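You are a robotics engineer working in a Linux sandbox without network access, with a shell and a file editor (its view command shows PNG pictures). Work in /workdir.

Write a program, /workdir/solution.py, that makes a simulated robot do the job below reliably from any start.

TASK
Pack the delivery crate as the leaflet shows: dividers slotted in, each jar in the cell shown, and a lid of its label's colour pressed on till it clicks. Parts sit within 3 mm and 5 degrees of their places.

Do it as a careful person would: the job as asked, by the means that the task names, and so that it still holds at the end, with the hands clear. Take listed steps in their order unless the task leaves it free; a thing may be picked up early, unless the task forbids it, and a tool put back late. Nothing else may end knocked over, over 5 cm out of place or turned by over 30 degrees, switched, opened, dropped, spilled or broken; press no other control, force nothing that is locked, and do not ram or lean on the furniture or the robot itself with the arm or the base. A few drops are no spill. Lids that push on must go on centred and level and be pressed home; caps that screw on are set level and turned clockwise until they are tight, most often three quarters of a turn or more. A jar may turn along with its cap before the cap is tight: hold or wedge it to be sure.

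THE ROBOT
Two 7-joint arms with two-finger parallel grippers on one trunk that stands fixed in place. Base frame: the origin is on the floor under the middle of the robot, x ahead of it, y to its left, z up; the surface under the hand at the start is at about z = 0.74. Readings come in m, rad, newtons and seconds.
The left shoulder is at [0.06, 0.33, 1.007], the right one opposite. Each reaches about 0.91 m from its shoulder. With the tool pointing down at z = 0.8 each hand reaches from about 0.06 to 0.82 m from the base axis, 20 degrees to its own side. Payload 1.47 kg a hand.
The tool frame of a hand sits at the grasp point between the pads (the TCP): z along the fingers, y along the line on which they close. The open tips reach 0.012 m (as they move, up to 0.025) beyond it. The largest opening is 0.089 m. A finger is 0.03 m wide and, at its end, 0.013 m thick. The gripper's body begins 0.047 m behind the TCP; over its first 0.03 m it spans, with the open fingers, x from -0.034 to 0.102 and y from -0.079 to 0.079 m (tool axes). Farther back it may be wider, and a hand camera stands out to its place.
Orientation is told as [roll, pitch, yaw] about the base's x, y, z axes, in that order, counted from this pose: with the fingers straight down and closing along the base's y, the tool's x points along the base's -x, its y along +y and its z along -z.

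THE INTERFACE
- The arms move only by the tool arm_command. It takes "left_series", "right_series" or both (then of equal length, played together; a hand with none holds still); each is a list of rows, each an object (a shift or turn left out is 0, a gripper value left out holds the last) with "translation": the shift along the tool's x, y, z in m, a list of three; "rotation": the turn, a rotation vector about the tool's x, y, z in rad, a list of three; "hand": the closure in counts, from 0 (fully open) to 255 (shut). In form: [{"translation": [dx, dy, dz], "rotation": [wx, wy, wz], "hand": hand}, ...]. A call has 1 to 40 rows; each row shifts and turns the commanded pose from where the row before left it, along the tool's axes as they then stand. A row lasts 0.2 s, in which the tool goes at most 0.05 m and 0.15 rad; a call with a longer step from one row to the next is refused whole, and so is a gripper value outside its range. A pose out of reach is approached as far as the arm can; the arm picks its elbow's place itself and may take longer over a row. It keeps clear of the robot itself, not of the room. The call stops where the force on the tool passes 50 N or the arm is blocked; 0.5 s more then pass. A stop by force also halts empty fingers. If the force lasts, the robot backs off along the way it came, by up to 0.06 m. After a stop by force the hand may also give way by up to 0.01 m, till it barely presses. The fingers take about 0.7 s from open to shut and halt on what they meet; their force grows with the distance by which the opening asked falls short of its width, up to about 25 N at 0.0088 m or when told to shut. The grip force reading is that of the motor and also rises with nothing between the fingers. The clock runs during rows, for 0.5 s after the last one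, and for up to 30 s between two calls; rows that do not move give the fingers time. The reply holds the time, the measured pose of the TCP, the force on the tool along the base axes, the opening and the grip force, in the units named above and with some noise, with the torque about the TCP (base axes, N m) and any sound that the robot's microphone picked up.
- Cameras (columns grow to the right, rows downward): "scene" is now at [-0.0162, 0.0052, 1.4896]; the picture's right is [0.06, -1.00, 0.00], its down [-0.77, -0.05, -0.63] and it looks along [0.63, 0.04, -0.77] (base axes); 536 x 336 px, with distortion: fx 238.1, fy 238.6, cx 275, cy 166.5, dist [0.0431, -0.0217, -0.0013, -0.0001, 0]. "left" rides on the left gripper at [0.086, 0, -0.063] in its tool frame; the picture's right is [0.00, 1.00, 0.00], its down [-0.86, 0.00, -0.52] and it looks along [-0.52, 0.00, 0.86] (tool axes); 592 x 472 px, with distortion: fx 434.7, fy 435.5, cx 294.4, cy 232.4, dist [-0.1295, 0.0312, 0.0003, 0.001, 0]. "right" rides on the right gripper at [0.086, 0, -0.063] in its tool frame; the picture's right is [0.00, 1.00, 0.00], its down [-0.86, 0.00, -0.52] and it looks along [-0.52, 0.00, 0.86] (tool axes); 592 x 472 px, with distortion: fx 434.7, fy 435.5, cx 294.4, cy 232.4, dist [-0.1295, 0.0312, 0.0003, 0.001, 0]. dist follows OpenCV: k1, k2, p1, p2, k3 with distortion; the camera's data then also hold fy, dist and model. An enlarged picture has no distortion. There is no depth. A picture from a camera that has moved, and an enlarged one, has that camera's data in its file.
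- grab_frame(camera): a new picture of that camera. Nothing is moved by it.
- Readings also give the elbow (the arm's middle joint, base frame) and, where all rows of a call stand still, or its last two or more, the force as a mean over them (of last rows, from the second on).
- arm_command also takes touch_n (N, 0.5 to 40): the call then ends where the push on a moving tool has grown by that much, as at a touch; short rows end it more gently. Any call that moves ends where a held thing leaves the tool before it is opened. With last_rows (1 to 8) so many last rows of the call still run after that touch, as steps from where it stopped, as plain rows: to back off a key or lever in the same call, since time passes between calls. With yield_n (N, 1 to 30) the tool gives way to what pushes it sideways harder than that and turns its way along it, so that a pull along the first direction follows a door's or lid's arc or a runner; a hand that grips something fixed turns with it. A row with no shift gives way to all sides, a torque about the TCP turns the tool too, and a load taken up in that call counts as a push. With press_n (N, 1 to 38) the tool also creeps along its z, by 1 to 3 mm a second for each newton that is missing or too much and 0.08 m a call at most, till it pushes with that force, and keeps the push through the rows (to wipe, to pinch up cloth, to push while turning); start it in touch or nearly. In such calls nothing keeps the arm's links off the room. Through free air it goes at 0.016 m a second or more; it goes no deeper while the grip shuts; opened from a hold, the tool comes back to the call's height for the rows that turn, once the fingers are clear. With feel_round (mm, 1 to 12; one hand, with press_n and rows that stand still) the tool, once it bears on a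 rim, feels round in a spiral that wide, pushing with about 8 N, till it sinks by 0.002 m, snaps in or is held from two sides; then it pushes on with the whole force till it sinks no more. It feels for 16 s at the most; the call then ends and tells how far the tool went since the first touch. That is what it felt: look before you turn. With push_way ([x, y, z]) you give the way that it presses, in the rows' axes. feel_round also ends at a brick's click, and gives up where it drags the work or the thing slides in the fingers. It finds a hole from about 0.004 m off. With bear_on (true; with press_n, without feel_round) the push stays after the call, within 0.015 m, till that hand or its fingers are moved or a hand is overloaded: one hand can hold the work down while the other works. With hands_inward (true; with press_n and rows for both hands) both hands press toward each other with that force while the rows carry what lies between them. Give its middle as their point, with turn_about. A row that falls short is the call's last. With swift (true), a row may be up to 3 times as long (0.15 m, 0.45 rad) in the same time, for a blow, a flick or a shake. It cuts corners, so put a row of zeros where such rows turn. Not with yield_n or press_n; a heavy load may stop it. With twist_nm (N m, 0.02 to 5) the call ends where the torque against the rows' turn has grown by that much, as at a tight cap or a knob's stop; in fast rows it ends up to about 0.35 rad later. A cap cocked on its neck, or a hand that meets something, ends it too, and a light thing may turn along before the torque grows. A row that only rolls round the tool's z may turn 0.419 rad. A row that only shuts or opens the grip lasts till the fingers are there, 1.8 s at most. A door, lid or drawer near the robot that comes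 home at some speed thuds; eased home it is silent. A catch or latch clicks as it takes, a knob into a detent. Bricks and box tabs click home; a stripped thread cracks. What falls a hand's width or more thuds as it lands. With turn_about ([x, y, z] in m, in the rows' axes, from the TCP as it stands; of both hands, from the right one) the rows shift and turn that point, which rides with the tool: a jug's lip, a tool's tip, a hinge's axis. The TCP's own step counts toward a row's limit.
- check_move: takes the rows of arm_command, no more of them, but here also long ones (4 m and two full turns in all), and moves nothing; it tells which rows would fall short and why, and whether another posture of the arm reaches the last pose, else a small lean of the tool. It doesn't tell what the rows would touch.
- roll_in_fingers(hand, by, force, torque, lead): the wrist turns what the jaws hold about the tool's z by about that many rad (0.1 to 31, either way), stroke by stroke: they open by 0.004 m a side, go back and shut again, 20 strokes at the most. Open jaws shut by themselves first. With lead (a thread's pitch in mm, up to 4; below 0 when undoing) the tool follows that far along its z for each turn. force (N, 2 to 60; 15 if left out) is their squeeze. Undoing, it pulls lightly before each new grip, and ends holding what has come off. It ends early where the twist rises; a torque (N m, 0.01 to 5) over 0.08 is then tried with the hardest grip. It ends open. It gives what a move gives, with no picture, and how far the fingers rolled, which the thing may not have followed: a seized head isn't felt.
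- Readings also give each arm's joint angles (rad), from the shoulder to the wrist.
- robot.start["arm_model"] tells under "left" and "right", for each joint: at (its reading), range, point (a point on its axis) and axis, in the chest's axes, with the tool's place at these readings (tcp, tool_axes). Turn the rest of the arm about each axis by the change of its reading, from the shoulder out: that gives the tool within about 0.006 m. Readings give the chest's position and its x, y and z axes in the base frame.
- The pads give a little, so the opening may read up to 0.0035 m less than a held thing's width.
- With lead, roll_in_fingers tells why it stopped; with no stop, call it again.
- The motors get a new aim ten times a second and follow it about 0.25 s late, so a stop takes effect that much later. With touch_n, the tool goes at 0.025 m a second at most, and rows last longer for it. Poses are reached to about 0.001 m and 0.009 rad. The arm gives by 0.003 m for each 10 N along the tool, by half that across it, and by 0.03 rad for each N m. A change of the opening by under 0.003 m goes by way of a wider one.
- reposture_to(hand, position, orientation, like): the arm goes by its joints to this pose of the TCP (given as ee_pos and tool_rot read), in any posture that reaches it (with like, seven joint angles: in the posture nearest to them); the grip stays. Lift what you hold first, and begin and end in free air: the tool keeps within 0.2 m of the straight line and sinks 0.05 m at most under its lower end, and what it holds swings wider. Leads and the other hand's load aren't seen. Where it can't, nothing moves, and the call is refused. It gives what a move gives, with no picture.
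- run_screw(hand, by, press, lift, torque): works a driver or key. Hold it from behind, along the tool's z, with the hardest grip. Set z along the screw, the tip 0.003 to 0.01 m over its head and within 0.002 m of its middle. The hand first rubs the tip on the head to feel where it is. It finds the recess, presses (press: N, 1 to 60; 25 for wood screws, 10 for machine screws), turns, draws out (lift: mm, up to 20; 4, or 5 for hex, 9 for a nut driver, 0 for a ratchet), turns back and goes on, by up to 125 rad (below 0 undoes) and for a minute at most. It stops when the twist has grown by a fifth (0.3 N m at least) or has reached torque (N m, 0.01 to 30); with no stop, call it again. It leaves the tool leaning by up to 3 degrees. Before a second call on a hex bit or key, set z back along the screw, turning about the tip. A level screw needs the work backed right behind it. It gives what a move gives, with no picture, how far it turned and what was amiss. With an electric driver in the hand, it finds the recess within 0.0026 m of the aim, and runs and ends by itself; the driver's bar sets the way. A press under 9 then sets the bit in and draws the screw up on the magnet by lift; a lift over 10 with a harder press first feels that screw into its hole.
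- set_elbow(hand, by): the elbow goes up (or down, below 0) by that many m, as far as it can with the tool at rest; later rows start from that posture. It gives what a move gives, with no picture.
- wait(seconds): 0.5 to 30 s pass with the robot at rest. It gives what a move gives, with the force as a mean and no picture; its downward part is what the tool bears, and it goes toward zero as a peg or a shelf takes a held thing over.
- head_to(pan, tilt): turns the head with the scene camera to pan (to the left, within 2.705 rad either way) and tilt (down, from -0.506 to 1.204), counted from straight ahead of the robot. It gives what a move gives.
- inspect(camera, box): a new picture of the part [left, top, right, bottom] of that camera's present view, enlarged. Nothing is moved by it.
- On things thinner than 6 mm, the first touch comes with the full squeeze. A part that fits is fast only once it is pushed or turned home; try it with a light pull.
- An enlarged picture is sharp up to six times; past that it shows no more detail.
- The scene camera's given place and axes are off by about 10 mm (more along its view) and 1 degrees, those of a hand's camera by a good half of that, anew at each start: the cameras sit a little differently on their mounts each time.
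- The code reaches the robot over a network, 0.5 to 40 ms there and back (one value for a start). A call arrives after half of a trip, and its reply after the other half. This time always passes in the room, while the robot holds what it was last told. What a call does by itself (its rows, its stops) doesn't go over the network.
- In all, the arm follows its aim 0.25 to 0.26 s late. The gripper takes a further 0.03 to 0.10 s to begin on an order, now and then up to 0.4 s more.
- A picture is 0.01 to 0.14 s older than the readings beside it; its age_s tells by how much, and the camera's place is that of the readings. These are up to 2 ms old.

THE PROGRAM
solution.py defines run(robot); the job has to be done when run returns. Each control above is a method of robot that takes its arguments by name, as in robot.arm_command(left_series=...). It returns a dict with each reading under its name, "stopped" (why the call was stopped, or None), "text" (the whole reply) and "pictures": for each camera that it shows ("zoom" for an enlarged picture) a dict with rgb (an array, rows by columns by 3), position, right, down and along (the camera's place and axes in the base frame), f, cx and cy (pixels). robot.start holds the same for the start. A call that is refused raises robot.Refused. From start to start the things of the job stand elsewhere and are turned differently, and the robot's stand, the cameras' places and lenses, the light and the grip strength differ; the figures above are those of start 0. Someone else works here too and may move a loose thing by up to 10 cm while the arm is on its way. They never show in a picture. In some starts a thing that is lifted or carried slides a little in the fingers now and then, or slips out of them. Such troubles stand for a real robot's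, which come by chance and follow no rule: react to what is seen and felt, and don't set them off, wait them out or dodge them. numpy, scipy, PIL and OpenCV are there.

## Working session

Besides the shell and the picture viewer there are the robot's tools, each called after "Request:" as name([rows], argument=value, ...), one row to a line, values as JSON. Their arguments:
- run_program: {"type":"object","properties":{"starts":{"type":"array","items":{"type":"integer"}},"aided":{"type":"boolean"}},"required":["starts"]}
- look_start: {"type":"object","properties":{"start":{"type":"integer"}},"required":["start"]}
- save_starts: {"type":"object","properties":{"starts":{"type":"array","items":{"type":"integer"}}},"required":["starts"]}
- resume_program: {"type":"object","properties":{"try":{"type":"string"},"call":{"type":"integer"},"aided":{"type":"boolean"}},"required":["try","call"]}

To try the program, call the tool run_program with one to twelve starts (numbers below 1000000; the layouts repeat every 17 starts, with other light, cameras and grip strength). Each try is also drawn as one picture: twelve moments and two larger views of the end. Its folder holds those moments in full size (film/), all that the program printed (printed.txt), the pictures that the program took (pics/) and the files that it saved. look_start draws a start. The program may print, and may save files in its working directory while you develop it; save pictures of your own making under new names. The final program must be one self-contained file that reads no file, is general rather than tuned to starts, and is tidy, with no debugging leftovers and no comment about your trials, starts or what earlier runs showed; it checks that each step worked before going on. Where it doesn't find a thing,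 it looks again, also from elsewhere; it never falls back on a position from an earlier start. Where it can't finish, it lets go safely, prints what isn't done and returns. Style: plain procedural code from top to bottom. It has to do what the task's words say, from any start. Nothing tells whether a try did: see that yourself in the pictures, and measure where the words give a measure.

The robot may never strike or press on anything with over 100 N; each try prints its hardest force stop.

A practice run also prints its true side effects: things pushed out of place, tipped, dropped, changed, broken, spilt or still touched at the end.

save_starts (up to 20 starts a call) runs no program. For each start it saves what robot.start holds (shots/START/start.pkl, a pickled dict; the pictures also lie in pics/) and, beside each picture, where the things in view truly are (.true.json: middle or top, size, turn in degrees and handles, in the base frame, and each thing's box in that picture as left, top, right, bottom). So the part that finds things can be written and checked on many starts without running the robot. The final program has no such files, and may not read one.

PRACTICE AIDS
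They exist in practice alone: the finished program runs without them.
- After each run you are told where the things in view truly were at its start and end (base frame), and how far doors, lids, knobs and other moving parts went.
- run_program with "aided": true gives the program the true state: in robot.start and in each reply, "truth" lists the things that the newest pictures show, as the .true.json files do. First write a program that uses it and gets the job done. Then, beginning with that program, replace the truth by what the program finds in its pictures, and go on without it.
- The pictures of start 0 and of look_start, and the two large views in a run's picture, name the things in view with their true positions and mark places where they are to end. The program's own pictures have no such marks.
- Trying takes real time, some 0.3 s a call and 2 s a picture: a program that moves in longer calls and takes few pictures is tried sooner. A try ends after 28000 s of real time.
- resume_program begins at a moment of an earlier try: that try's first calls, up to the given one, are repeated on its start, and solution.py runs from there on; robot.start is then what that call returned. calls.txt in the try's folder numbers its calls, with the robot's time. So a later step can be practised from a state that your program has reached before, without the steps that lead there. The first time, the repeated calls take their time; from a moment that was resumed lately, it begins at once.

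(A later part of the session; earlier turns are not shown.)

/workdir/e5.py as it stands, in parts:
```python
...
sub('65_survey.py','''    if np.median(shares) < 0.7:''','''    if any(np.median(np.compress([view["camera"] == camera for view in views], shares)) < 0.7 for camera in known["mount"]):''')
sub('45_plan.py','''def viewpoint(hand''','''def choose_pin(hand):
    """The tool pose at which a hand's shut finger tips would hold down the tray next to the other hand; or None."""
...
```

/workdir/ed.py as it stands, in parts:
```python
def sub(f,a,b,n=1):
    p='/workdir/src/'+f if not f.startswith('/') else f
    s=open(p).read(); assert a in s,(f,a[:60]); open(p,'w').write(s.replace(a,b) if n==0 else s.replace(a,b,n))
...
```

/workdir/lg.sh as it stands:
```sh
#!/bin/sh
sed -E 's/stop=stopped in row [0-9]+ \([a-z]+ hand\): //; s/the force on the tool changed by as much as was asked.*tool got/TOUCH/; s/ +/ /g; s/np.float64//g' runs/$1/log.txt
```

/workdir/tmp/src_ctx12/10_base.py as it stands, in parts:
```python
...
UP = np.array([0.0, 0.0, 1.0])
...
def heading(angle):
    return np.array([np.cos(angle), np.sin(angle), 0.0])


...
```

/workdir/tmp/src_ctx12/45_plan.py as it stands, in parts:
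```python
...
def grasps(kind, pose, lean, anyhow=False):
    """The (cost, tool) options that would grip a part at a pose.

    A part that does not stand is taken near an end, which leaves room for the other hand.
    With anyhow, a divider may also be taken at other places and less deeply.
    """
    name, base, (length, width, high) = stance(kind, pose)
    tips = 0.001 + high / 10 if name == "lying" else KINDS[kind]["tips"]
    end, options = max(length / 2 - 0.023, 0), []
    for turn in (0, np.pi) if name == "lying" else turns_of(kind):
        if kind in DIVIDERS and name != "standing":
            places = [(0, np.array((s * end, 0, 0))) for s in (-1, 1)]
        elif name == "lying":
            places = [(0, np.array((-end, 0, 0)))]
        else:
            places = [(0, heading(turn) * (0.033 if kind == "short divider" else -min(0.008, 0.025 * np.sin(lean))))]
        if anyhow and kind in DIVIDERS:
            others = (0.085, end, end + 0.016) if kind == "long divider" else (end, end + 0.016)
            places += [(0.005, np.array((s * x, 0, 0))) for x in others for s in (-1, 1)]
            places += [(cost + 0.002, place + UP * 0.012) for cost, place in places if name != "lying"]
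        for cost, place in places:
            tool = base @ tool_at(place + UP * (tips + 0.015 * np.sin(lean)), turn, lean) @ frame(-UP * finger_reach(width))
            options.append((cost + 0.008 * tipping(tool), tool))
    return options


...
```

Request:
run_program(starts=[3,7,8,14,0,4,6,9], aided=true)

```text
start 3: the program ran to its end; ended at 1387 s after 509 calls; force stops 0; side effects: none; picture: runs/025_start3/film.png
truly, at the start (base frame, m): delivery crate middle [0.505, 0.039, 0.759], turned -88.0 degrees; long divider middle [0.646, 0.05, 0.767], turned -90.0 degrees; short divider middle [0.682, 0.05, 0.767], turned -90.0 degrees; short divider middle [0.718, 0.05, 0.767], turned -90.0 degrees; short divider middle [0.754, 0.05, 0.767], turned -90.0 degrees; yellow label jar middle [0.6, 0.365, 0.783], turned -115.0 degrees; red label jar middle [0.46, 0.562, 0.779], turned 63.0 degrees; green label jar middle [0.759, 0.197, 0.779], turned 177.0 degrees; blue label jar middle [0.505, 0.269, 0.783], turned 125.0 degrees; green label jar middle [0.644, 0.453, 0.783], turned 8.0 degrees; yellow label jar middle [0.722, 0.281, 0.783], turned 21.0 degrees; blue label jar middle [0.6, 0.281, 0.783], turned -115.0 degrees; red label jar middle [0.569, 0.465, 0.783], turned -173.0 degrees; yellow jar lid middle [0.627, -0.493, 0.747], turned 52.0 degrees; red jar lid middle [0.76, -0.08, 0.747], turned -81.0 degrees; green jar lid middle [0.689, -0.366, 0.751], turned 18.0 degrees
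truly, at the end (base frame, m): delivery crate middle [0.505, 0.039, 0.759], turned -88.0 degrees; long divider middle [0.504, 0.039, 0.769], turned -88.0 degrees; short divider middle [0.502, 0.109, 0.769], turned 2.0 degrees; short divider middle [0.504, 0.04, 0.769], turned 2.0 degrees; short divider middle [0.792, 0.042, 0.746], turned -93.0 degrees; yellow label jar middle [0.6, 0.365, 0.783], turned -115.0 degrees; red label jar middle [0.46, 0.562, 0.779], turned 63.0 degrees; green label jar middle [0.759, 0.197, 0.779], turned 177.0 degrees; blue label jar middle [0.505, 0.269, 0.783], turned 125.0 degrees; green label jar middle [0.644, 0.453, 0.783], turned 8.0 degrees; yellow label jar middle [0.722, 0.281, 0.783], turned 21.0 degrees; blue label jar middle [0.6, 0.281, 0.783], turned -115.0 degrees; red label jar middle [0.569, 0.465, 0.783], turned -173.0 degrees; yellow jar lid middle [0.627, -0.493, 0.747], turned 52.0 degrees; red jar lid middle [0.76, -0.08, 0.747], turned -81.0 degrees; green jar lid middle [0.689, -0.366, 0.751], turned 18.0 degrees
Stopped because there is no way to grip the short divider.

start 7: the program ran to its end; ended at 1413 s after 545 calls; force stops 0; side effects: none; picture: runs/025_start7/film.png
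truly, at the start (base frame, m): delivery crate middle [0.525, 0.043, 0.759], turned -96.0 degrees; long divider middle [0.646, 0.05, 0.767], turned -90.0 degrees; short divider middle [0.682, 0.05, 0.767], turned -90.0 degrees; short divider middle [0.718, 0.05, 0.767], turned -90.0 degrees; short divider middle [0.754, 0.05, 0.767], turned -90.0 degrees; yellow label jar middle [0.819, 0.318, 0.779], turned -162.0 degrees; red label jar middle [0.461, 0.461, 0.783], turned -42.0 degrees; green label jar middle [0.73, 0.183, 0.779], turned 95.0 degrees; blue label jar middle [0.699, 0.474, 0.783], turned -140.0 degrees; green label jar middle [0.555, 0.488, 0.783], turned 109.0 degrees; yellow label jar middle [0.609, 0.393, 0.783], turned 38.0 degrees; blue label jar middle [0.463, 0.296, 0.783], turned -47.0 degrees; red label jar middle [0.484, 0.383, 0.783], turned -89.0 degrees; yellow jar lid middle [0.521, -0.259, 0.751], turned -64.0 degrees; red jar lid middle [0.666, -0.161, 0.751], turned 71.0 degrees; green jar lid middle [0.757, -0.102, 0.747], turned 36.0 degrees
truly, at the end (base frame, m): delivery crate middle [0.523, 0.043, 0.759], turned -95.0 degrees; long divider middle [0.523, 0.043, 0.769], turned -95.0 degrees; short divider middle [0.529, 0.113, 0.769], turned -6.0 degrees; short divider middle [0.516, -0.026, 0.769], turned 175.0 degrees; short divider middle [0.523, 0.043, 0.769], turned -6.0 degrees; yellow label jar middle [0.819, 0.318, 0.779], turned -162.0 degrees; red label jar middle [0.461, 0.461, 0.783], turned -42.0 degrees; green label jar middle [0.73, 0.183, 0.779], turned 95.0 degrees; blue label jar middle [0.699, 0.474, 0.783], turned -140.0 degrees; green label jar middle [0.555, 0.488, 0.783], turned 109.0 degrees;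 yellow label jar middle [0.609, 0.393, 0.783], turned 38.0 degrees; blue label jar middle [0.463, 0.296, 0.783], turned -47.0 degrees; red label jar middle [0.484, 0.383, 0.783], turned -89.0 degrees; yellow jar lid middle [0.521, -0.259, 0.751], turned -64.0 degrees; red jar lid middle [0.666, -0.161, 0.751], turned 71.0 degrees; green jar lid middle [0.757, -0.102, 0.747], turned 36.0 degrees
done

start 8: the program ran to its end; ended at 1296 s after 574 calls; force stops 0; side effects: none; picture: runs/025_start8/film.png
truly, at the start (base frame, m): delivery crate middle [0.47, 0.0, 0.759], turned -90.0 degrees; long divider middle [0.593, 0.008, 0.767], turned -87.0 degrees; short divider middle [0.629, 0.01, 0.767], turned -87.0 degrees; short divider middle [0.665, 0.012, 0.767], turned -87.0 degrees; short divider middle [0.701, 0.014, 0.767], turned -87.0 degrees; yellow label jar middle [0.756, 0.161, 0.779], turned 174.0 degrees; red label jar middle [0.598, 0.541, 0.779], turned 146.0 degrees; green label jar middle [0.528, 0.31, 0.783], turned -77.0 degrees; blue label jar middle [0.66, 0.147, 0.779], turned -84.0 degrees; green label jar middle [0.452, 0.227, 0.783], turned -24.0 degrees; yellow label jar middle [0.682, 0.309, 0.783], turned 39.0 degrees; blue label jar middle [0.55, 0.231, 0.783], turned -115.0 degrees; red label jar middle [0.423, 0.343, 0.783], turned 72.0 degrees; yellow jar lid middle [0.606, -0.512, 0.747], turned -161.0 degrees; red jar lid middle [0.626, -0.222, 0.751], turned -10.0 degrees; green jar lid middle [0.555, -0.222, 0.751], turned -93.0 degrees
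truly, at the end (base frame, m): delivery crate middle [0.47, -0.002, 0.759], turned -90.0 degrees; long divider middle [0.47, -0.002, 0.769], turned -90.0 degrees; short divider middle [0.47, 0.068, 0.769], turned 0.0 degrees; short divider middle [0.47, -0.002, 0.769], turned 0.0 degrees; short divider middle [0.469, -0.072, 0.769], turned 0.0 degrees; yellow label jar middle [0.756, 0.161, 0.779], turned 174.0 degrees; red label jar middle [0.598, 0.541, 0.779], turned 146.0 degrees; green label jar middle [0.528, 0.31, 0.783], turned -77.0 degrees; blue label jar middle [0.66, 0.147, 0.779], turned -84.0 degrees; green label jar middle [0.452, 0.227, 0.783], turned -24.0 degrees; yellow label jar middle [0.682, 0.309, 0.783], turned 39.0 degrees; blue label jar middle [0.55, 0.231, 0.783], turned -115.0 degrees; red label jar middle [0.423, 0.343, 0.783], turned 72.0 degrees; yellow jar lid middle [0.606, -0.512, 0.747], turned -161.0 degrees; red jar lid middle [0.626, -0.222, 0.751], turned -10.0 degrees; green jar lid middle [0.555, -0.222, 0.751], turned -93.0 degrees
done

start 14: the program ran to its end; ended at 1724 s after 601 calls; force stops 0; side effects: none; picture: runs/025_start14/film.png
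truly, at the start (base frame, m): delivery crate middle [0.499, 0.017, 0.759], turned 89.0 degrees; long divider middle [0.638, 0.007, 0.767], turned -85.0 degrees; short divider middle [0.673, 0.01, 0.767], turned -85.0 degrees; short divider middle [0.709, 0.013, 0.767], turned -85.0 degrees; short divider middle [0.745, 0.016, 0.767], turned -85.0 degrees; yellow label jar middle [0.593, 0.347, 0.783], turned -163.0 degrees; red label jar middle [0.5, 0.399, 0.783], turned -90.0 degrees; green label jar middle [0.681, 0.209, 0.783], turned 163.0 degrees; blue label jar middle [0.737, 0.327, 0.783], turned 128.0 degrees; green label jar middle [0.596, 0.482, 0.779], turned 152.0 degrees; yellow label jar middle [0.76, 0.138, 0.779], turned -78.0 degrees; blue label jar middle [0.591, 0.218, 0.783], turned -64.0 degrees; red label jar middle [0.479, 0.28, 0.783], turned 66.0 degrees; yellow jar lid middle [0.5, -0.315, 0.751], turned -90.0 degrees; red jar lid middle [0.7, -0.231, 0.751], turned -90.0 degrees; green jar lid middle [0.646, -0.449, 0.752], turned 0.0 degrees
truly, at the end (base frame, m): delivery crate middle [0.499, 0.017, 0.759], turned 89.0 degrees; long divider middle [0.499, 0.017, 0.769], turned -91.0 degrees; short divider middle [0.629, -0.01, 0.763], turned -80.0 degrees; short divider middle [0.695, 0.011, 0.767], turned -77.0 degrees; short divider middle [0.498, -0.054, 0.769], turned 0.0 degrees; yellow label jar middle [0.593, 0.347, 0.783], turned -163.0 degrees; red label jar middle [0.5, 0.399, 0.783], turned -90.0 degrees; green label jar middle [0.681, 0.209, 0.783], turned 163.0 degrees; blue label jar middle [0.737, 0.327, 0.783], turned 128.0 degrees; green label jar middle [0.596, 0.482, 0.779], turned 152.0 degrees; yellow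 label jar middle [0.76, 0.138, 0.779], turned -78.0 degrees; blue label jar middle [0.591, 0.218, 0.783], turned -64.0 degrees; red label jar middle [0.479, 0.28, 0.783], turned 66.0 degrees; yellow jar lid middle [0.5, -0.315, 0.751], turned -90.0 degrees; red jar lid middle [0.7, -0.231, 0.751], turned -90.0 degrees; green jar lid middle [0.646, -0.449, 0.752], turned 0.0 degrees
Stopped because the fingers did not close on the short divider.

start 0: the program ran to its end; ended at 1012 s after 429 calls; force stops 0; side effects: none; picture: runs/025_start0/film.png
truly, at the start (base frame, m): delivery crate middle [0.499, -0.06, 0.759], turned -90.0 degrees; long divider middle [0.646, -0.05, 0.767], turned -90.0 degrees; short divider middle [0.682, -0.05, 0.767], turned -90.0 degrees; short divider middle [0.718, -0.05, 0.767], turned -90.0 degrees; short divider middle [0.754, -0.05, 0.767], turned -90.0 degrees; yellow label jar middle [0.735, 0.366, 0.783], turned 79.0 degrees; red label jar middle [0.486, 0.28, 0.783], turned 96.0 degrees; green label jar middle [0.714, 0.077, 0.779], turned -83.0 degrees; blue label jar middle [0.674, 0.47, 0.779], turned -47.0 degrees; green label jar middle [0.61, 0.278, 0.783], turned 160.0 degrees; yellow label jar middle [0.7, 0.265, 0.783], turned -65.0 degrees; blue label jar middle [0.71, 0.186, 0.783], turned -95.0 degrees; red label jar middle [0.455, 0.449, 0.779], turned 95.0 degrees; yellow jar lid middle [0.471, -0.337, 0.751], turned -179.0 degrees; red jar lid middle [0.702, -0.188, 0.747], turned 75.0 degrees; green jar lid middle [0.626, -0.301, 0.751], turned -6.0 degrees
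truly, at the end (base frame, m): delivery crate middle [0.499, -0.06, 0.759], turned -90.0 degrees; long divider middle [0.499, -0.06, 0.769], turned -90.0 degrees; short divider middle [0.499, 0.011, 0.769], turned 180.0 degrees; short divider middle [0.5, -0.059, 0.769], turned 180.0 degrees; short divider middle [0.499, -0.13, 0.769], turned 0.0 degrees; yellow label jar middle [0.735, 0.366, 0.783], turned 79.0 degrees; red label jar middle [0.486, 0.28, 0.783], turned 96.0 degrees; green label jar middle [0.714, 0.077, 0.779], turned -83.0 degrees; blue label jar middle [0.674, 0.47, 0.779], turned -47.0 degrees; green label jar middle [0.61, 0.278, 0.783], turned 160.0 degrees; yellow label jar middle [0.7, 0.265, 0.783], turned -65.0 degrees; blue label jar middle [0.71, 0.186, 0.783], turned -95.0 degrees; red label jar middle [0.455, 0.449, 0.779], turned 95.0 degrees; yellow jar lid middle [0.471, -0.337, 0.751], turned -179.0 degrees; red jar lid middle [0.702, -0.188, 0.747], turned 75.0 degrees; green jar lid middle [0.626, -0.301, 0.751], turned -6.0 degrees
done

start 4: the program ran to its end; ended at 1359 s after 545 calls; force stops 0; side effects: none; picture: runs/025_start4/film.png
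truly, at the start (base frame, m): delivery crate middle [0.52, -0.05, 0.759], turned -90.0 degrees; long divider middle [0.637, -0.04, 0.767], turned -89.0 degrees; short divider middle [0.673, -0.039, 0.767], turned -89.0 degrees; short divider middle [0.709, -0.038, 0.767], turned -89.0 degrees; short divider middle [0.745, -0.038, 0.767], turned -89.0 degrees; yellow label jar middle [0.715, 0.476, 0.779], turned 48.0 degrees; red label jar middle [0.493, 0.366, 0.783], turned 89.0 degrees; green label jar middle [0.716, 0.261, 0.783], turned -93.0 degrees; blue label jar middle [0.526, 0.16, 0.783], turned 148.0 degrees; green label jar middle [0.587, 0.31, 0.783], turned -162.0 degrees; yellow label jar middle [0.814, 0.094, 0.779], turned 74.0 degrees; blue label jar middle [0.611, 0.159, 0.783], turned -56.0 degrees; red label jar middle [0.5, 0.265, 0.783], turned -90.0 degrees; yellow jar lid middle [0.504, -0.352, 0.751], turned 143.0 degrees; red jar lid middle [0.761, -0.183, 0.747], turned 109.0 degrees; green jar lid middle [0.665, -0.274, 0.751], turned 40.0 degrees
truly, at the end (base frame, m): delivery crate middle [0.52, -0.05, 0.759], turned -90.0 degrees; long divider middle [0.52, -0.049, 0.769], turned -90.0 degrees; short divider middle [0.52, 0.021, 0.769], turned 180.0 degrees; short divider middle [0.52, -0.119, 0.769], turned 180.0 degrees; short divider middle [0.52, -0.05, 0.769], turned 179.0 degrees; yellow label jar middle [0.715, 0.476, 0.779], turned 48.0 degrees; red label jar middle [0.493, 0.366, 0.783], turned 89.0 degrees; green label jar middle [0.716, 0.261, 0.783], turned -93.0 degrees; blue label jar middle [0.526, 0.16, 0.783], turned 148.0 degrees; green label jar middle [0.587, 0.31, 0.783], turned -162.0 degrees; yellow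 label jar middle [0.814, 0.094, 0.779], turned 74.0 degrees; blue label jar middle [0.611, 0.159, 0.783], turned -56.0 degrees; red label jar middle [0.5, 0.265, 0.783], turned -90.0 degrees; yellow jar lid middle [0.504, -0.352, 0.751], turned 143.0 degrees; red jar lid middle [0.761, -0.183, 0.747], turned 109.0 degrees; green jar lid middle [0.665, -0.274, 0.751], turned 40.0 degrees
done

start 6: the program ran to its end; ended at 963 s after 411 calls; force stops 0; side effects: none; picture: runs/025_start6/film.png
truly, at the start (base frame, m): delivery crate middle [0.52, 0.05, 0.759], turned -90.0 degrees; long divider middle [0.643, 0.057, 0.767], turned -84.0 degrees; short divider middle [0.678, 0.061, 0.767], turned -84.0 degrees; short divider middle [0.714, 0.065, 0.767], turned -84.0 degrees; short divider middle [0.75, 0.07, 0.767], turned -84.0 degrees; yellow label jar middle [0.619, 0.61, 0.779], turned 1.0 degrees; red label jar middle [0.645, 0.285, 0.783], turned 178.0 degrees; green label jar middle [0.738, 0.318, 0.783], turned -34.0 degrees; blue label jar middle [0.738, 0.45, 0.783], turned 122.0 degrees; green label jar middle [0.61, 0.541, 0.779], turned -90.0 degrees; yellow label jar middle [0.505, 0.343, 0.783], turned -151.0 degrees; blue label jar middle [0.587, 0.442, 0.783], turned 92.0 degrees; red label jar middle [0.789, 0.191, 0.779], turned -87.0 degrees; yellow jar lid middle [0.62, -0.263, 0.751], turned 160.0 degrees; red jar lid middle [0.633, -0.157, 0.751], turned 111.0 degrees; green jar lid middle [0.5, -0.239, 0.751], turned 50.0 degrees
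truly, at the end (base frame, m): delivery crate middle [0.52, 0.05, 0.759], turned -90.0 degrees; long divider middle [0.52, 0.05, 0.769], turned -90.0 degrees; short divider middle [0.521, 0.12, 0.769], turned 0.0 degrees; short divider middle [0.521, 0.049, 0.769], turned 0.0 degrees; short divider middle [0.52, -0.02, 0.769], turned 0.0 degrees; yellow label jar middle [0.619, 0.61, 0.779], turned 1.0 degrees; red label jar middle [0.645, 0.285, 0.783], turned 178.0 degrees; green label jar middle [0.738, 0.318, 0.783], turned -34.0 degrees; blue label jar middle [0.738, 0.45, 0.783], turned 122.0 degrees; green label jar middle [0.61, 0.541, 0.779], turned -90.0 degrees; yellow label jar middle [0.505, 0.343, 0.783], turned -151.0 degrees; blue label jar middle [0.587, 0.442, 0.783], turned 92.0 degrees; red label jar middle [0.789, 0.191, 0.779], turned -87.0 degrees; yellow jar lid middle [0.62, -0.263, 0.751], turned 160.0 degrees; red jar lid middle [0.633, -0.157, 0.751], turned 111.0 degrees; green jar lid middle [0.5, -0.239, 0.751], turned 50.0 degrees
done

start 9: the program ran to its end; ended at 1990 s after 651 calls; force stops 0; side effects: none; picture: runs/025_start9/film.png
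truly, at the start (base frame, m): delivery crate middle [0.518, -0.059, 0.759], turned -90.0 degrees; long divider middle [0.646, -0.05, 0.767], turned -90.0 degrees; short divider middle [0.682, -0.05, 0.767], turned -90.0 degrees; short divider middle [0.718, -0.05, 0.767], turned -90.0 degrees; short divider middle [0.754, -0.05, 0.767], turned -90.0 degrees; yellow label jar middle [0.686, 0.365, 0.783], turned -139.0 degrees; red label jar middle [0.5, 0.349, 0.783], turned -90.0 degrees; green label jar middle [0.506, 0.445, 0.779], turned -161.0 degrees; blue label jar middle [0.656, 0.278, 0.783], turned 24.0 degrees; green label jar middle [0.81, 0.206, 0.779], turned -3.0 degrees; yellow label jar middle [0.737, 0.083, 0.779], turned 134.0 degrees; blue label jar middle [0.614, 0.159, 0.783], turned -143.0 degrees; red label jar middle [0.576, 0.336, 0.783], turned 174.0 degrees; yellow jar lid middle [0.584, -0.463, 0.751], turned -17.0 degrees; red jar lid middle [0.813, -0.273, 0.747], turned 176.0 degrees; green jar lid middle [0.729, -0.199, 0.747], turned 150.0 degrees
truly, at the end (base frame, m): delivery crate middle [0.518, -0.059, 0.759], turned -90.0 degrees; long divider middle [0.518, -0.059, 0.769], turned -90.0 degrees; short divider middle [0.517, 0.011, 0.769], turned -180.0 degrees; short divider middle [0.518, -0.059, 0.769], turned -180.0 degrees; short divider middle [0.517, -0.129, 0.769], turned 0.0 degrees; yellow label jar middle [0.686, 0.365, 0.783], turned -139.0 degrees; red label jar middle [0.5, 0.349, 0.783], turned -90.0 degrees; green label jar middle [0.506, 0.445, 0.779], turned -161.0 degrees; blue label jar middle [0.656, 0.278, 0.783], turned 24.0 degrees; green label jar middle [0.81, 0.206, 0.779], turned -3.0 degrees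; yellow label jar middle [0.737, 0.083, 0.779], turned 134.0 degrees; blue label jar middle [0.614, 0.159, 0.783], turned -143.0 degrees; red label jar middle [0.576, 0.336, 0.783], turned 174.0 degrees; yellow jar lid middle [0.579, -0.551, 0.751], turned -18.0 degrees; red jar lid middle [0.813, -0.273, 0.747], turned 176.0 degrees; green jar lid middle [0.729, -0.199, 0.747], turned 150.0 degrees
done
```

```bash
cd /workdir; ./lg.sh 025_start14 | grep -E "JOB|DROP|TROUBLE|SLIP|shove|stray |grasp|shut|PLACED|aside|meet|rack" | cut -c1-210 | tail -75
```

```text
 539.9 #204 DROP at top [ 0.01 -0. -0.01]
 543.7 #205 SLIP short divider [687.55 7.91 842.2 0.12 -0.11 -85.29] stop=None F=[-0.07, -0.16, -0.11] T=[0.0, -0.03, 0.01] w=0.0 g=22 
 543.7 #205 TROUBLE it slipped out of the fingers None 
 549.6 #208 rack moved? [ 8. 0. 0. 0. -0. -0.] 0.6993600981576102
 583.5 #223 stray places short divider [360. 259.] [832. 457.] [688. 8.]
 616.4 #230 stray short divider [718.24 5.41 785.58 100.8 -92.66 -43.08] [0.81 0.6 0.57 0.6 ] 0.64
 616.4 #230 stray short divider [686.14 2.57 758.66 -40.45 36.88 -79.26] [0.81 0.6 0.57 0.62] 0.65
 616.4 #230 grasp short divider None right [692.63 -57.97 790.05] lean 40 yaw -267 room 4.6
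 638.0 #237 shut [ 0.93 1.05 11.66] stop=None F=[-4.2, -2.64, 11.0] T=[0.1, -0.01, 0.05] w=12.8 g=28 
 638.0 #237 TROUBLE the fingers did not close on the short divider None 
 650.3 #242 rack moved? [22.97 80.79 -0.12 0. -0.01 -6. ] 0.5733271371750605
 686.0 #255 stray places short divider [338. -28.] [761. 26.] [713. 40.] [673. 44.] [ 378. -577.] [380. -91.] [767. -12.] [720. -29.] [679. -40.] [686. 3.]
 723.6 #264 stray short divider [712.65 8.03 762.97 -66.29 -73.38 74.05] [0.59 0.89 0.92 0.92 0.86] 0.84
 723.6 #264 stray short divider [670.92 3.61 763.14 66.31 74.03 73.42] [0.48 0.77 0.78 0.86 0.8 ] 0.74
 723.6 #264 grasp short divider None right [697.48 -46.8 788.29] lean 15 yaw -84 room 7.6
 754.5 #273 TROUBLE the fingers met something stopped in row 6 (right hand): TOUCH 
 764.3 #278 rack moved? [22.97 80.79 -0.12 0. -0.01 -6. ] 0.5705108476954014
 812.5 #293 stray places short divider [338. -29.] [373. 367.] [715. 26.] [674. 20.] [ 333. -202.] [761. 10.] [715. 14.] [678. 11.] [ 373. -153.] [717. -5.] [673. -8.] [762. 14.] [717. 8.] [678. -0.] [713. 8.]
 839.6 #295 grasp short divider None left [746.62 61.74 792.59] lean 20 yaw 96 room 3.9
 856.1 #303 shut [ 0.17 -0.59 -0.29] stop=None F=[0.53, 0.15, 0.12] T=[0.02, -0.03, 0.01] w=5.9 g=27 
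 908.4 #331 PLACED short divider None [0.26 0.48 0.03 0.01 0.04] 0.5 0.1
 908.4 #331 JOB 2s
 926.1 #339 stray short divider [716.49 7.59 777.76 -86.9 -98.88 53.69] [0.56 0.54 0.51 0.39] 0.50
 926.1 #339 stray short divider [677.13 3.05 760.6 51.13 56.97 84.02] [0.67 0.41 0.54 0.37] 0.50
 926.1 #339 grasp short divider None left [695.87 -60.41 789.33] lean 22 yaw 278 room 5.3
 960.7 #347 shut [-1.78 -0.31 6.6 ] stop=None F=[-2.78, 0.53, 5.2] T=[0.08, 0.52, 0.18] w=42.2 g=28 
 963.2 #348 SLIP short divider [677.78 3.19 844.28 51.23 56.88 83.88] stop=None F=[0.5, -0.4, -0.4] T=[-0.02, 0.01, -0.01] w=0.1 g=22 
 963.2 #348 TROUBLE it slipped out of the fingers None 
 993.2 #364 stray places short divider [735. 12.] [337. -30.] [736. 11.] [736. 11.] [359. 256.] [678. 3.]
1026.8 #369 stray short divider [734.7 12.36 777. -64.58 -90.28 66.01] [0.32 0.67 0.69] 0.56
1026.8 #369 stray short divider [694.41 4.28 768.7 59.89 64.93 89.26] [0.3 0.63 0.69] 0.54
1026.8 #369 grasp short divider None left [697.82 57.14 804.45] lean 17 yaw 100 room 3.9
1055.0 #378 shut [0.8 0.73 1.77] stop=None F=[1.28, 0.54, 1.57] T=[0.0, -0.08, 0.16] w=6.6 g=27 
1055.0 #378 TROUBLE the fingers did not close on the short divider None 
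1087.8 #395 stray places short divider [729. 1.] [730. -1.] [730. -5.] [706. 37.] [671. 45.] [ 379. -577.] [379. -91.] [721. -31.] [681. -35.] [735. 12.]
1120.6 #402 stray short divider [672.73 0.11 768.89 -69.33 49.62 -68.39] [0.5 0.76 0.64] 0.64
1120.6 #402 stray short divider [713.09 9.39 775.11 78.87 -69.12 -52.04] [0.48 0.81 0.82] 0.70
1120.6 #402 grasp short divider None right [698.73 -41.77 798.7 ] lean 10 yaw -77 room 8.0
1142.9 #409 shut [-0.48 0.4 1.67] stop=None F=[0.57, 0.2, 1.78] T=[0.0, -0.07, 0.07] w=6.2 g=28 
1142.9 #409 TROUBLE the fingers did not close on the short divider None 
1184.9 #426 stray places short divider [643. 4.] [337. -31.] [642. 8.] [643. 5.] [371. 373.] [651. 13.] [656. 3.] [ 380. -133.] [654. -14.] [657. -7.] [713. 9.]
1220.7 #435 stray short divider [678.6 2.65 763.15 -56.66 -86.15 85.94] [0.92 0.88 0.75 0.82 0.84] 0.84
1220.7 #435 stray short divider [640.04 -13.95 763.06 56.76 86.07 86.08] [0.79 0.74 0.66 0.72 0.7 ] 0.72
1220.7 #435 grasp short divider None left [640.72 37.49 785.07] lean 0 yaw 113 room 3.9
1246.7 #441 TROUBLE the fingers met something stopped in row 7 (left hand): TOUCH 
1279.2 #460 stray places short divider [643. 4.] [338. -30.] [642. 8.] [643. 5.] [361. 254.] [679. 3.]
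1307.6 #462 TROUBLE the short divider is not where it was None 
1335.3 #476 stray places short divider [667. 3.] [336. -21.] [667. 4.] [666. 4.] [682. 45.] [642. 42.] [ 380. -575.] [381. -91.] [679. -41.] [679. 3.]
1335.3 #476 stray places short divider [667. 3.] [336. -21.] [667. 4.] [666. 4.] [682. 45.] [642. 42.] [ 380. -575.] [381. -91.] [679. -41.] [694. 5.]
1377.4 #485 stray short divider [678.37 2.86 763.01 -56.6 -85.87 86.1 ] [0.71 0.93 0.67 0.7 0.83] 0.77
1377.4 #485 stray short divider [639.76 -13.66 763.11 56.79 86.17 85.91] [0.64 0.83 0.56 0.59 0.71] 0.67
1377.4 #485 grasp short divider None left [629.71 63.22 789.35] lean 30 yaw 113 room 1.1
1409.1 #494 shut [ 0.28 -0.39 0.02] stop=None F=[0.23, -0.03, 0.07] T=[-0.03, 0.0, -0.03] w=0.2 g=23 
1409.1 #494 TROUBLE the fingers did not close on the short divider None 
1454.5 #512 stray places short divider [338. -35.] [372. 368.] [692. 25.] [650. 3.] [ 332. -200.] [696. 6.] [653. -6.] [ 379. -134.] [671. -17.] [696. 8.] [655. -17.] [679. 3.]
1454.5 #512 stray places short divider [338. -35.] [372. 368.] [692. 25.] [650. 3.] [ 332. -200.] [696. 6.] [653. -6.] [ 379. -134.] [671. -17.] [696. 8.] [655. -17.] [678. 3.]
1491.4 #521 stray short divider [633.91 -18.98 763.39 61.08 80.63 80.31] [0.8 0.78 0.76 0.74] 0.77
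1491.4 #521 stray short divider [674.44 -7.9 763.41 -61.46 -80.43 80.66] [0.94 0.92 0.84 0.83] 0.89
1491.4 #521 grasp short divider None right [674.51 -87. 790. ] lean 35 yaw -75 room 6.2
1516.5 #528 shut [ 0.27 -0.64 -0.04] stop=None F=[0.09, 0.23, 0.06] T=[0.0, 0.01, 0.0] w=0.0 g=22 
1516.5 #528 TROUBLE the fingers did not close on the short divider None 
1546.3 #545 stray places short divider [338. -27.] [360. 253.] [679. 3.]
1546.3 #545 stray places short divider [338. -27.] [360. 253.] [674. -8.]
1587.3 #554 stray short divider [632.88 -16.01 763.2 59.2 82.54 82.42] [0.66 0.61 0.85 0.7 ] 0.70
1587.3 #554 stray short divider [672.79 -2.93 763.49 -60.1 -82.8 82.56] [0.87 0.72 0.92 0.78] 0.82
1587.3 #554 grasp short divider None left [629.72 59.68 789.02] lean 25 yaw 108 room 3.1
1618.9 #564 shut [-0.24 0.97 -0.52] stop=None F=[-0.09, 0.29, 1.27] T=[-0.01, -0.02, 0.0] w=0.2 g=22 
1618.9 #564 TROUBLE the fingers did not close on the short divider None 
1650.6 #581 stray places short divider [336. -29.] [662. 2.] [687. 44.] [647. 37.] [623. -86.] [ 382. -573.] [378. -91.] [704. -32.] [635. -57.] [673. -3.]
1650.6 #581 stray places short divider [336. -29.] [662. 2.] [687. 44.] [647. 37.] [623. -86.] [ 382. -573.] [378. -91.] [704. -32.] [635. -57.] [674. -8.]
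1688.1 #590 stray short divider [618.36 -14.69 763.43 -63.97 77.05 -77.15] [0.7 0.79 0.85 0.6 0.78] 0.74
1688.1 #590 stray short divider [659.65 -22.5 763.32 63.73 -77. -77.07] [0.78 0.89 0.96 0.79 0.91] 0.87
1688.1 #590 grasp short divider None right [624.64 -95.2 789.59] lean 40 yaw -101 room 7.9
1712.1 #597 shut [ 0.17 1.6 -0.25] stop=None F=[0.19, -0.15, -0.13] T=[-0.02, 0.03, 0.0] w=0.0 g=23 
1712.1 #597 TROUBLE the fingers did not close on the short divider None 
```

```bash
cd /workdir; ./lg.sh 025_start3 | grep -E "JOB|DROP|TROUBLE|SLIP|shove|stray |grasp|shut|PLACED|aside|meet|rack" | cut -c1-210 | tail -40
```

```text
 691.8 #287 shut [-0.78 1.11 -0.01] stop=None F=[0.57, 0.16, -0.15] T=[-0.01, 0.0, 0.01] w=6.0 g=28 
 695.4 #290 DROP at top [-0.01 0. -0.01]
 698.9 #291 SLIP short divider [746.15 50.55 844.1 0.12 0.06 -90.04] stop=None F=[0.0, 0.13, 0.08] T=[-0.03, -0.02, -0.01] w=0.1 g=22 
 698.9 #291 TROUBLE it slipped out of the fingers None 
 735.1 #313 stray places short divider [765. 40.] [338. 7.] [764. 40.] [764. 35.] [337. -22.] [841. 504.] [ 394. -481.] [746. 51.]
 770.8 #320 stray short divider [768.3 42.46 743.2 68.76 67.97 70.23] [0.69 0.71 0.7 ] 0.70
 770.8 #320 stray short divider [810.32 42.34 744.1 -69.82 -70.41 68.17] [0.61 0.64 0.61] 0.62
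 770.8 #320 shove short divider [768.3 42.46 743.2 68.76 67.97 70.23] [ 1. -0. 0.] 0.05 left [747.23 42.49 752.53] 28.64788975654116
 797.0 #326 shoved [19.34 -0.15 -0.05] None
 822.2 #338 stray short divider [772.26 43.1 743.27 71.26 67.63 65.44] [0.72 0.68 0.73] 0.71
 822.2 #338 stray short divider [814.03 40.29 742.6 -70.7 -65.01 67.69] [0.65 0.64 0.61] 0.63
 822.2 #338 TROUBLE there is no way to grip the short divider None 
 861.5 #355 stray places short divider [766. 40.] [338. 8.] [767. 39.] [766. 35.] [337. 10.] [337. -52.] [928. 496.] [779. 60.] [ 379. -555.] [779. 12.] [772. 43.]
 893.8 #361 stray short divider [772.37 43.2 743.66 71.33 67.8 65.23] [0.71 0.61 0.62] 0.65
 893.8 #361 stray short divider [814.27 40.42 742.73 -70.65 -65.08 67.76] [0.63 0.54 0.51] 0.56
 893.8 #361 TROUBLE there is no way to grip the short divider None 
 952.5 #382 stray places short divider [767. 39.] [337. 8.] [766. 39.] [766. 35.] [337. -13.] [783. 107.] [ 337. -163.] [783. 49.] [ 497. -130.] [783. 29.] [772. 43.]
 985.0 #387 stray short divider [771.57 42.89 748.84 75.99 72.25 62.63] [0.78 0.55 0.65] 0.66
 985.0 #387 stray short divider [812.95 40.34 743.59 -65.42 -60.83 70.54] [0.72 0.48 0.52] 0.57
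 985.0 #387 TROUBLE there is no way to grip the short divider None 
1022.5 #406 stray places short divider [766. 40.] [337. -13.] [766. 40.] [766. 35.] [338. 7.] [336. -53.] [841. 505.] [ 393. -486.] [772. 43.]
1061.1 #411 stray short divider [772.25 43.16 743.6 -68.8 72.41 -72.23] [0.69 0.63 0.74] 0.69
1061.1 #411 stray short divider [814.13 40.47 742.91 65.94 -71.85 -71.88] [0.63 0.61 0.61] 0.62
1061.1 #411 TROUBLE there is no way to grip the short divider None 
1101.8 #431 stray places short divider [766. 40.] [336. 10.] [767. 39.] [766. 35.] [337. 11.] [336. -50.] [928. 491.] [778. 60.] [ 511. -125.] [ 378. -556.] [779. 11.] [772. 43.]
1133.2 #436 stray short divider [814.26 40.51 742.86 65.89 -71.91 -71.88] [0.65 0.6 0.57] 0.61
1133.2 #436 stray short divider [772.27 43.17 743.63 -68.79 72.4 -72.15] [0.75 0.67 0.67] 0.69
1133.2 #436 TROUBLE there is no way to grip the short divider None 
1180.5 #453 stray places short divider [766. 40.] [338. 6.] [766. 40.] [766. 35.] [337. -12.] [783. 106.] [ 336. -169.] [783. 49.] [ 515. -130.] [782. 28.] [772. 43.]
1218.8 #458 stray short divider [772.33 43.28 743.49 71.16 67.64 65.46] [0.68 0.65 0.78] 0.70
1218.8 #458 stray short divider [813.89 40.61 742.91 -69.14 -64.23 68.51] [0.53 0.55 0.58] 0.56
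1218.8 #458 TROUBLE there is no way to grip the short divider None 
1259.6 #480 stray places short divider [766. 39.] [337. -11.] [766. 41.] [766. 35.] [337. -14.] [840. 504.] [ 392. -483.] [772. 43.]
1295.9 #485 stray short divider [772.4 43.28 743.38 71.05 67.49 65.42] [0.68 0.69 0.77] 0.71
1295.9 #485 stray short divider [814.27 40.55 742.77 -71.05 -65.29 67.55] [0.62 0.58 0.63] 0.61
1295.9 #485 TROUBLE there is no way to grip the short divider None 
1332.0 #500 stray places short divider [766. 40.] [337. -14.] [766. 40.] [766. 35.] [337. 10.] [337. -50.] [928. 494.] [779. 60.] [ 509. -125.] [ 379. -556.] [778. 12.] [772. 43.]
1368.3 #505 stray short divider [814.27 40.4 742.78 65.72 -71.99 -71.95] [0.64 0.54 0.56] 0.58
1368.3 #505 stray short divider [772.32 43.3 743.5 -68.79 72.45 -72.47] [0.71 0.63 0.67] 0.67
1368.3 #505 TROUBLE there is no way to grip the short divider None 
```

View /workdir/runs/025_start14/film.png

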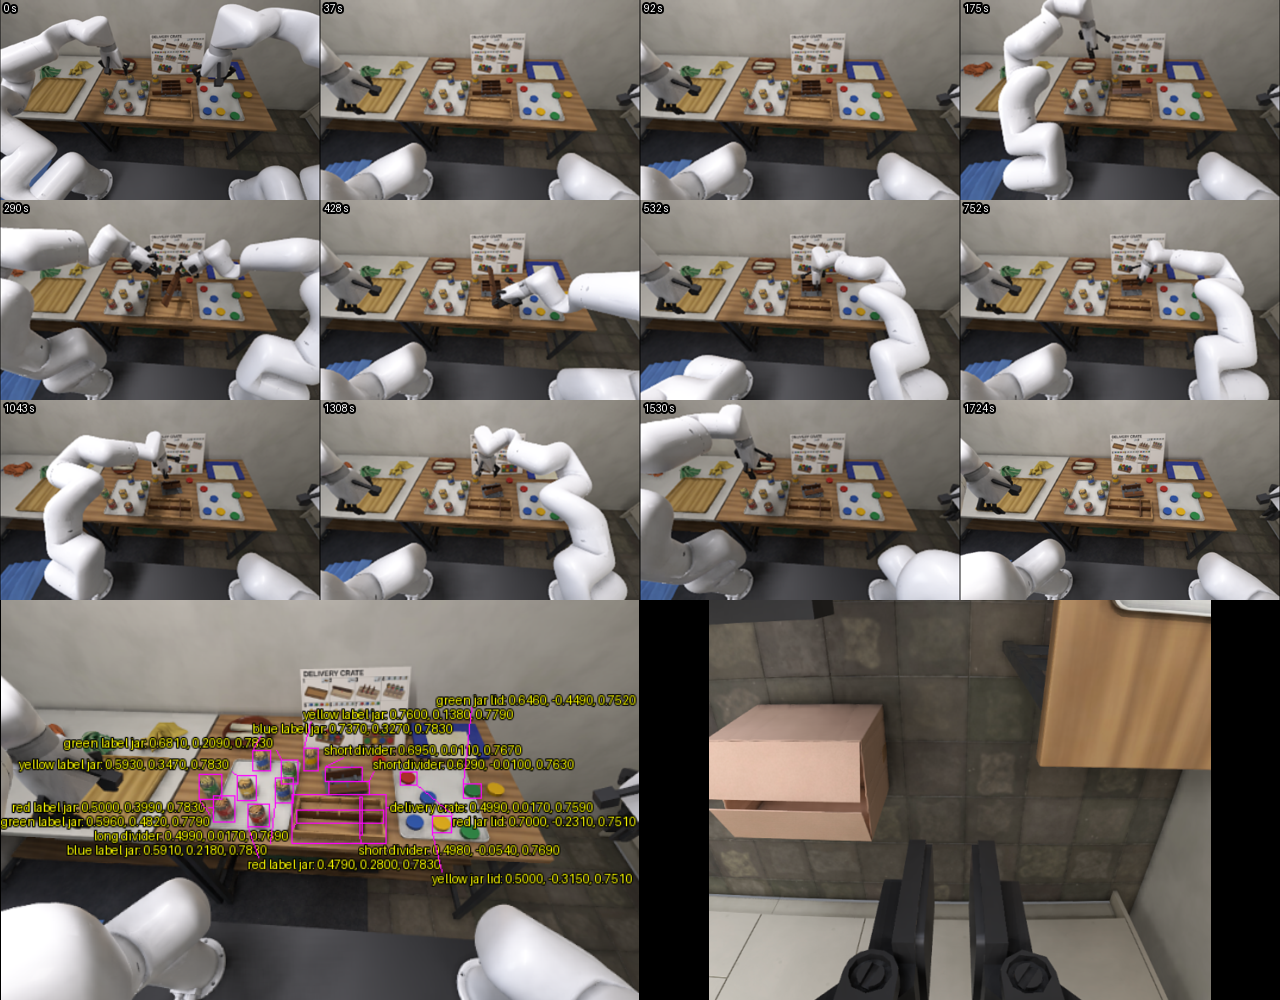

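```bash
cd /workdir; cat > t81.py <<'EOF'
from ed import *
sub('45_plan.py','''            places += [(cost + 0.002, place + UP * 0.012) for cost, place in places if name != "lying"]
''','''            if name != "lying":
                places += [(cost + 0.002, place + UP * 0.012) for cost, place in places]
            elif lean > 0:
                # Only the lower corner of a leaning finger tip grips a flat divider, so it must not be beyond the end.
                places = [(cost, place) for cost, place in places if place @ heading(turn) < end + 0.001]
''')
EOF
python3 t81.py; ./build.sh; python3 chk.py | grep -E "UNDEF|^unused \["
```

```text
unused ['base64', 'rim_points', 'run', 'time']
```

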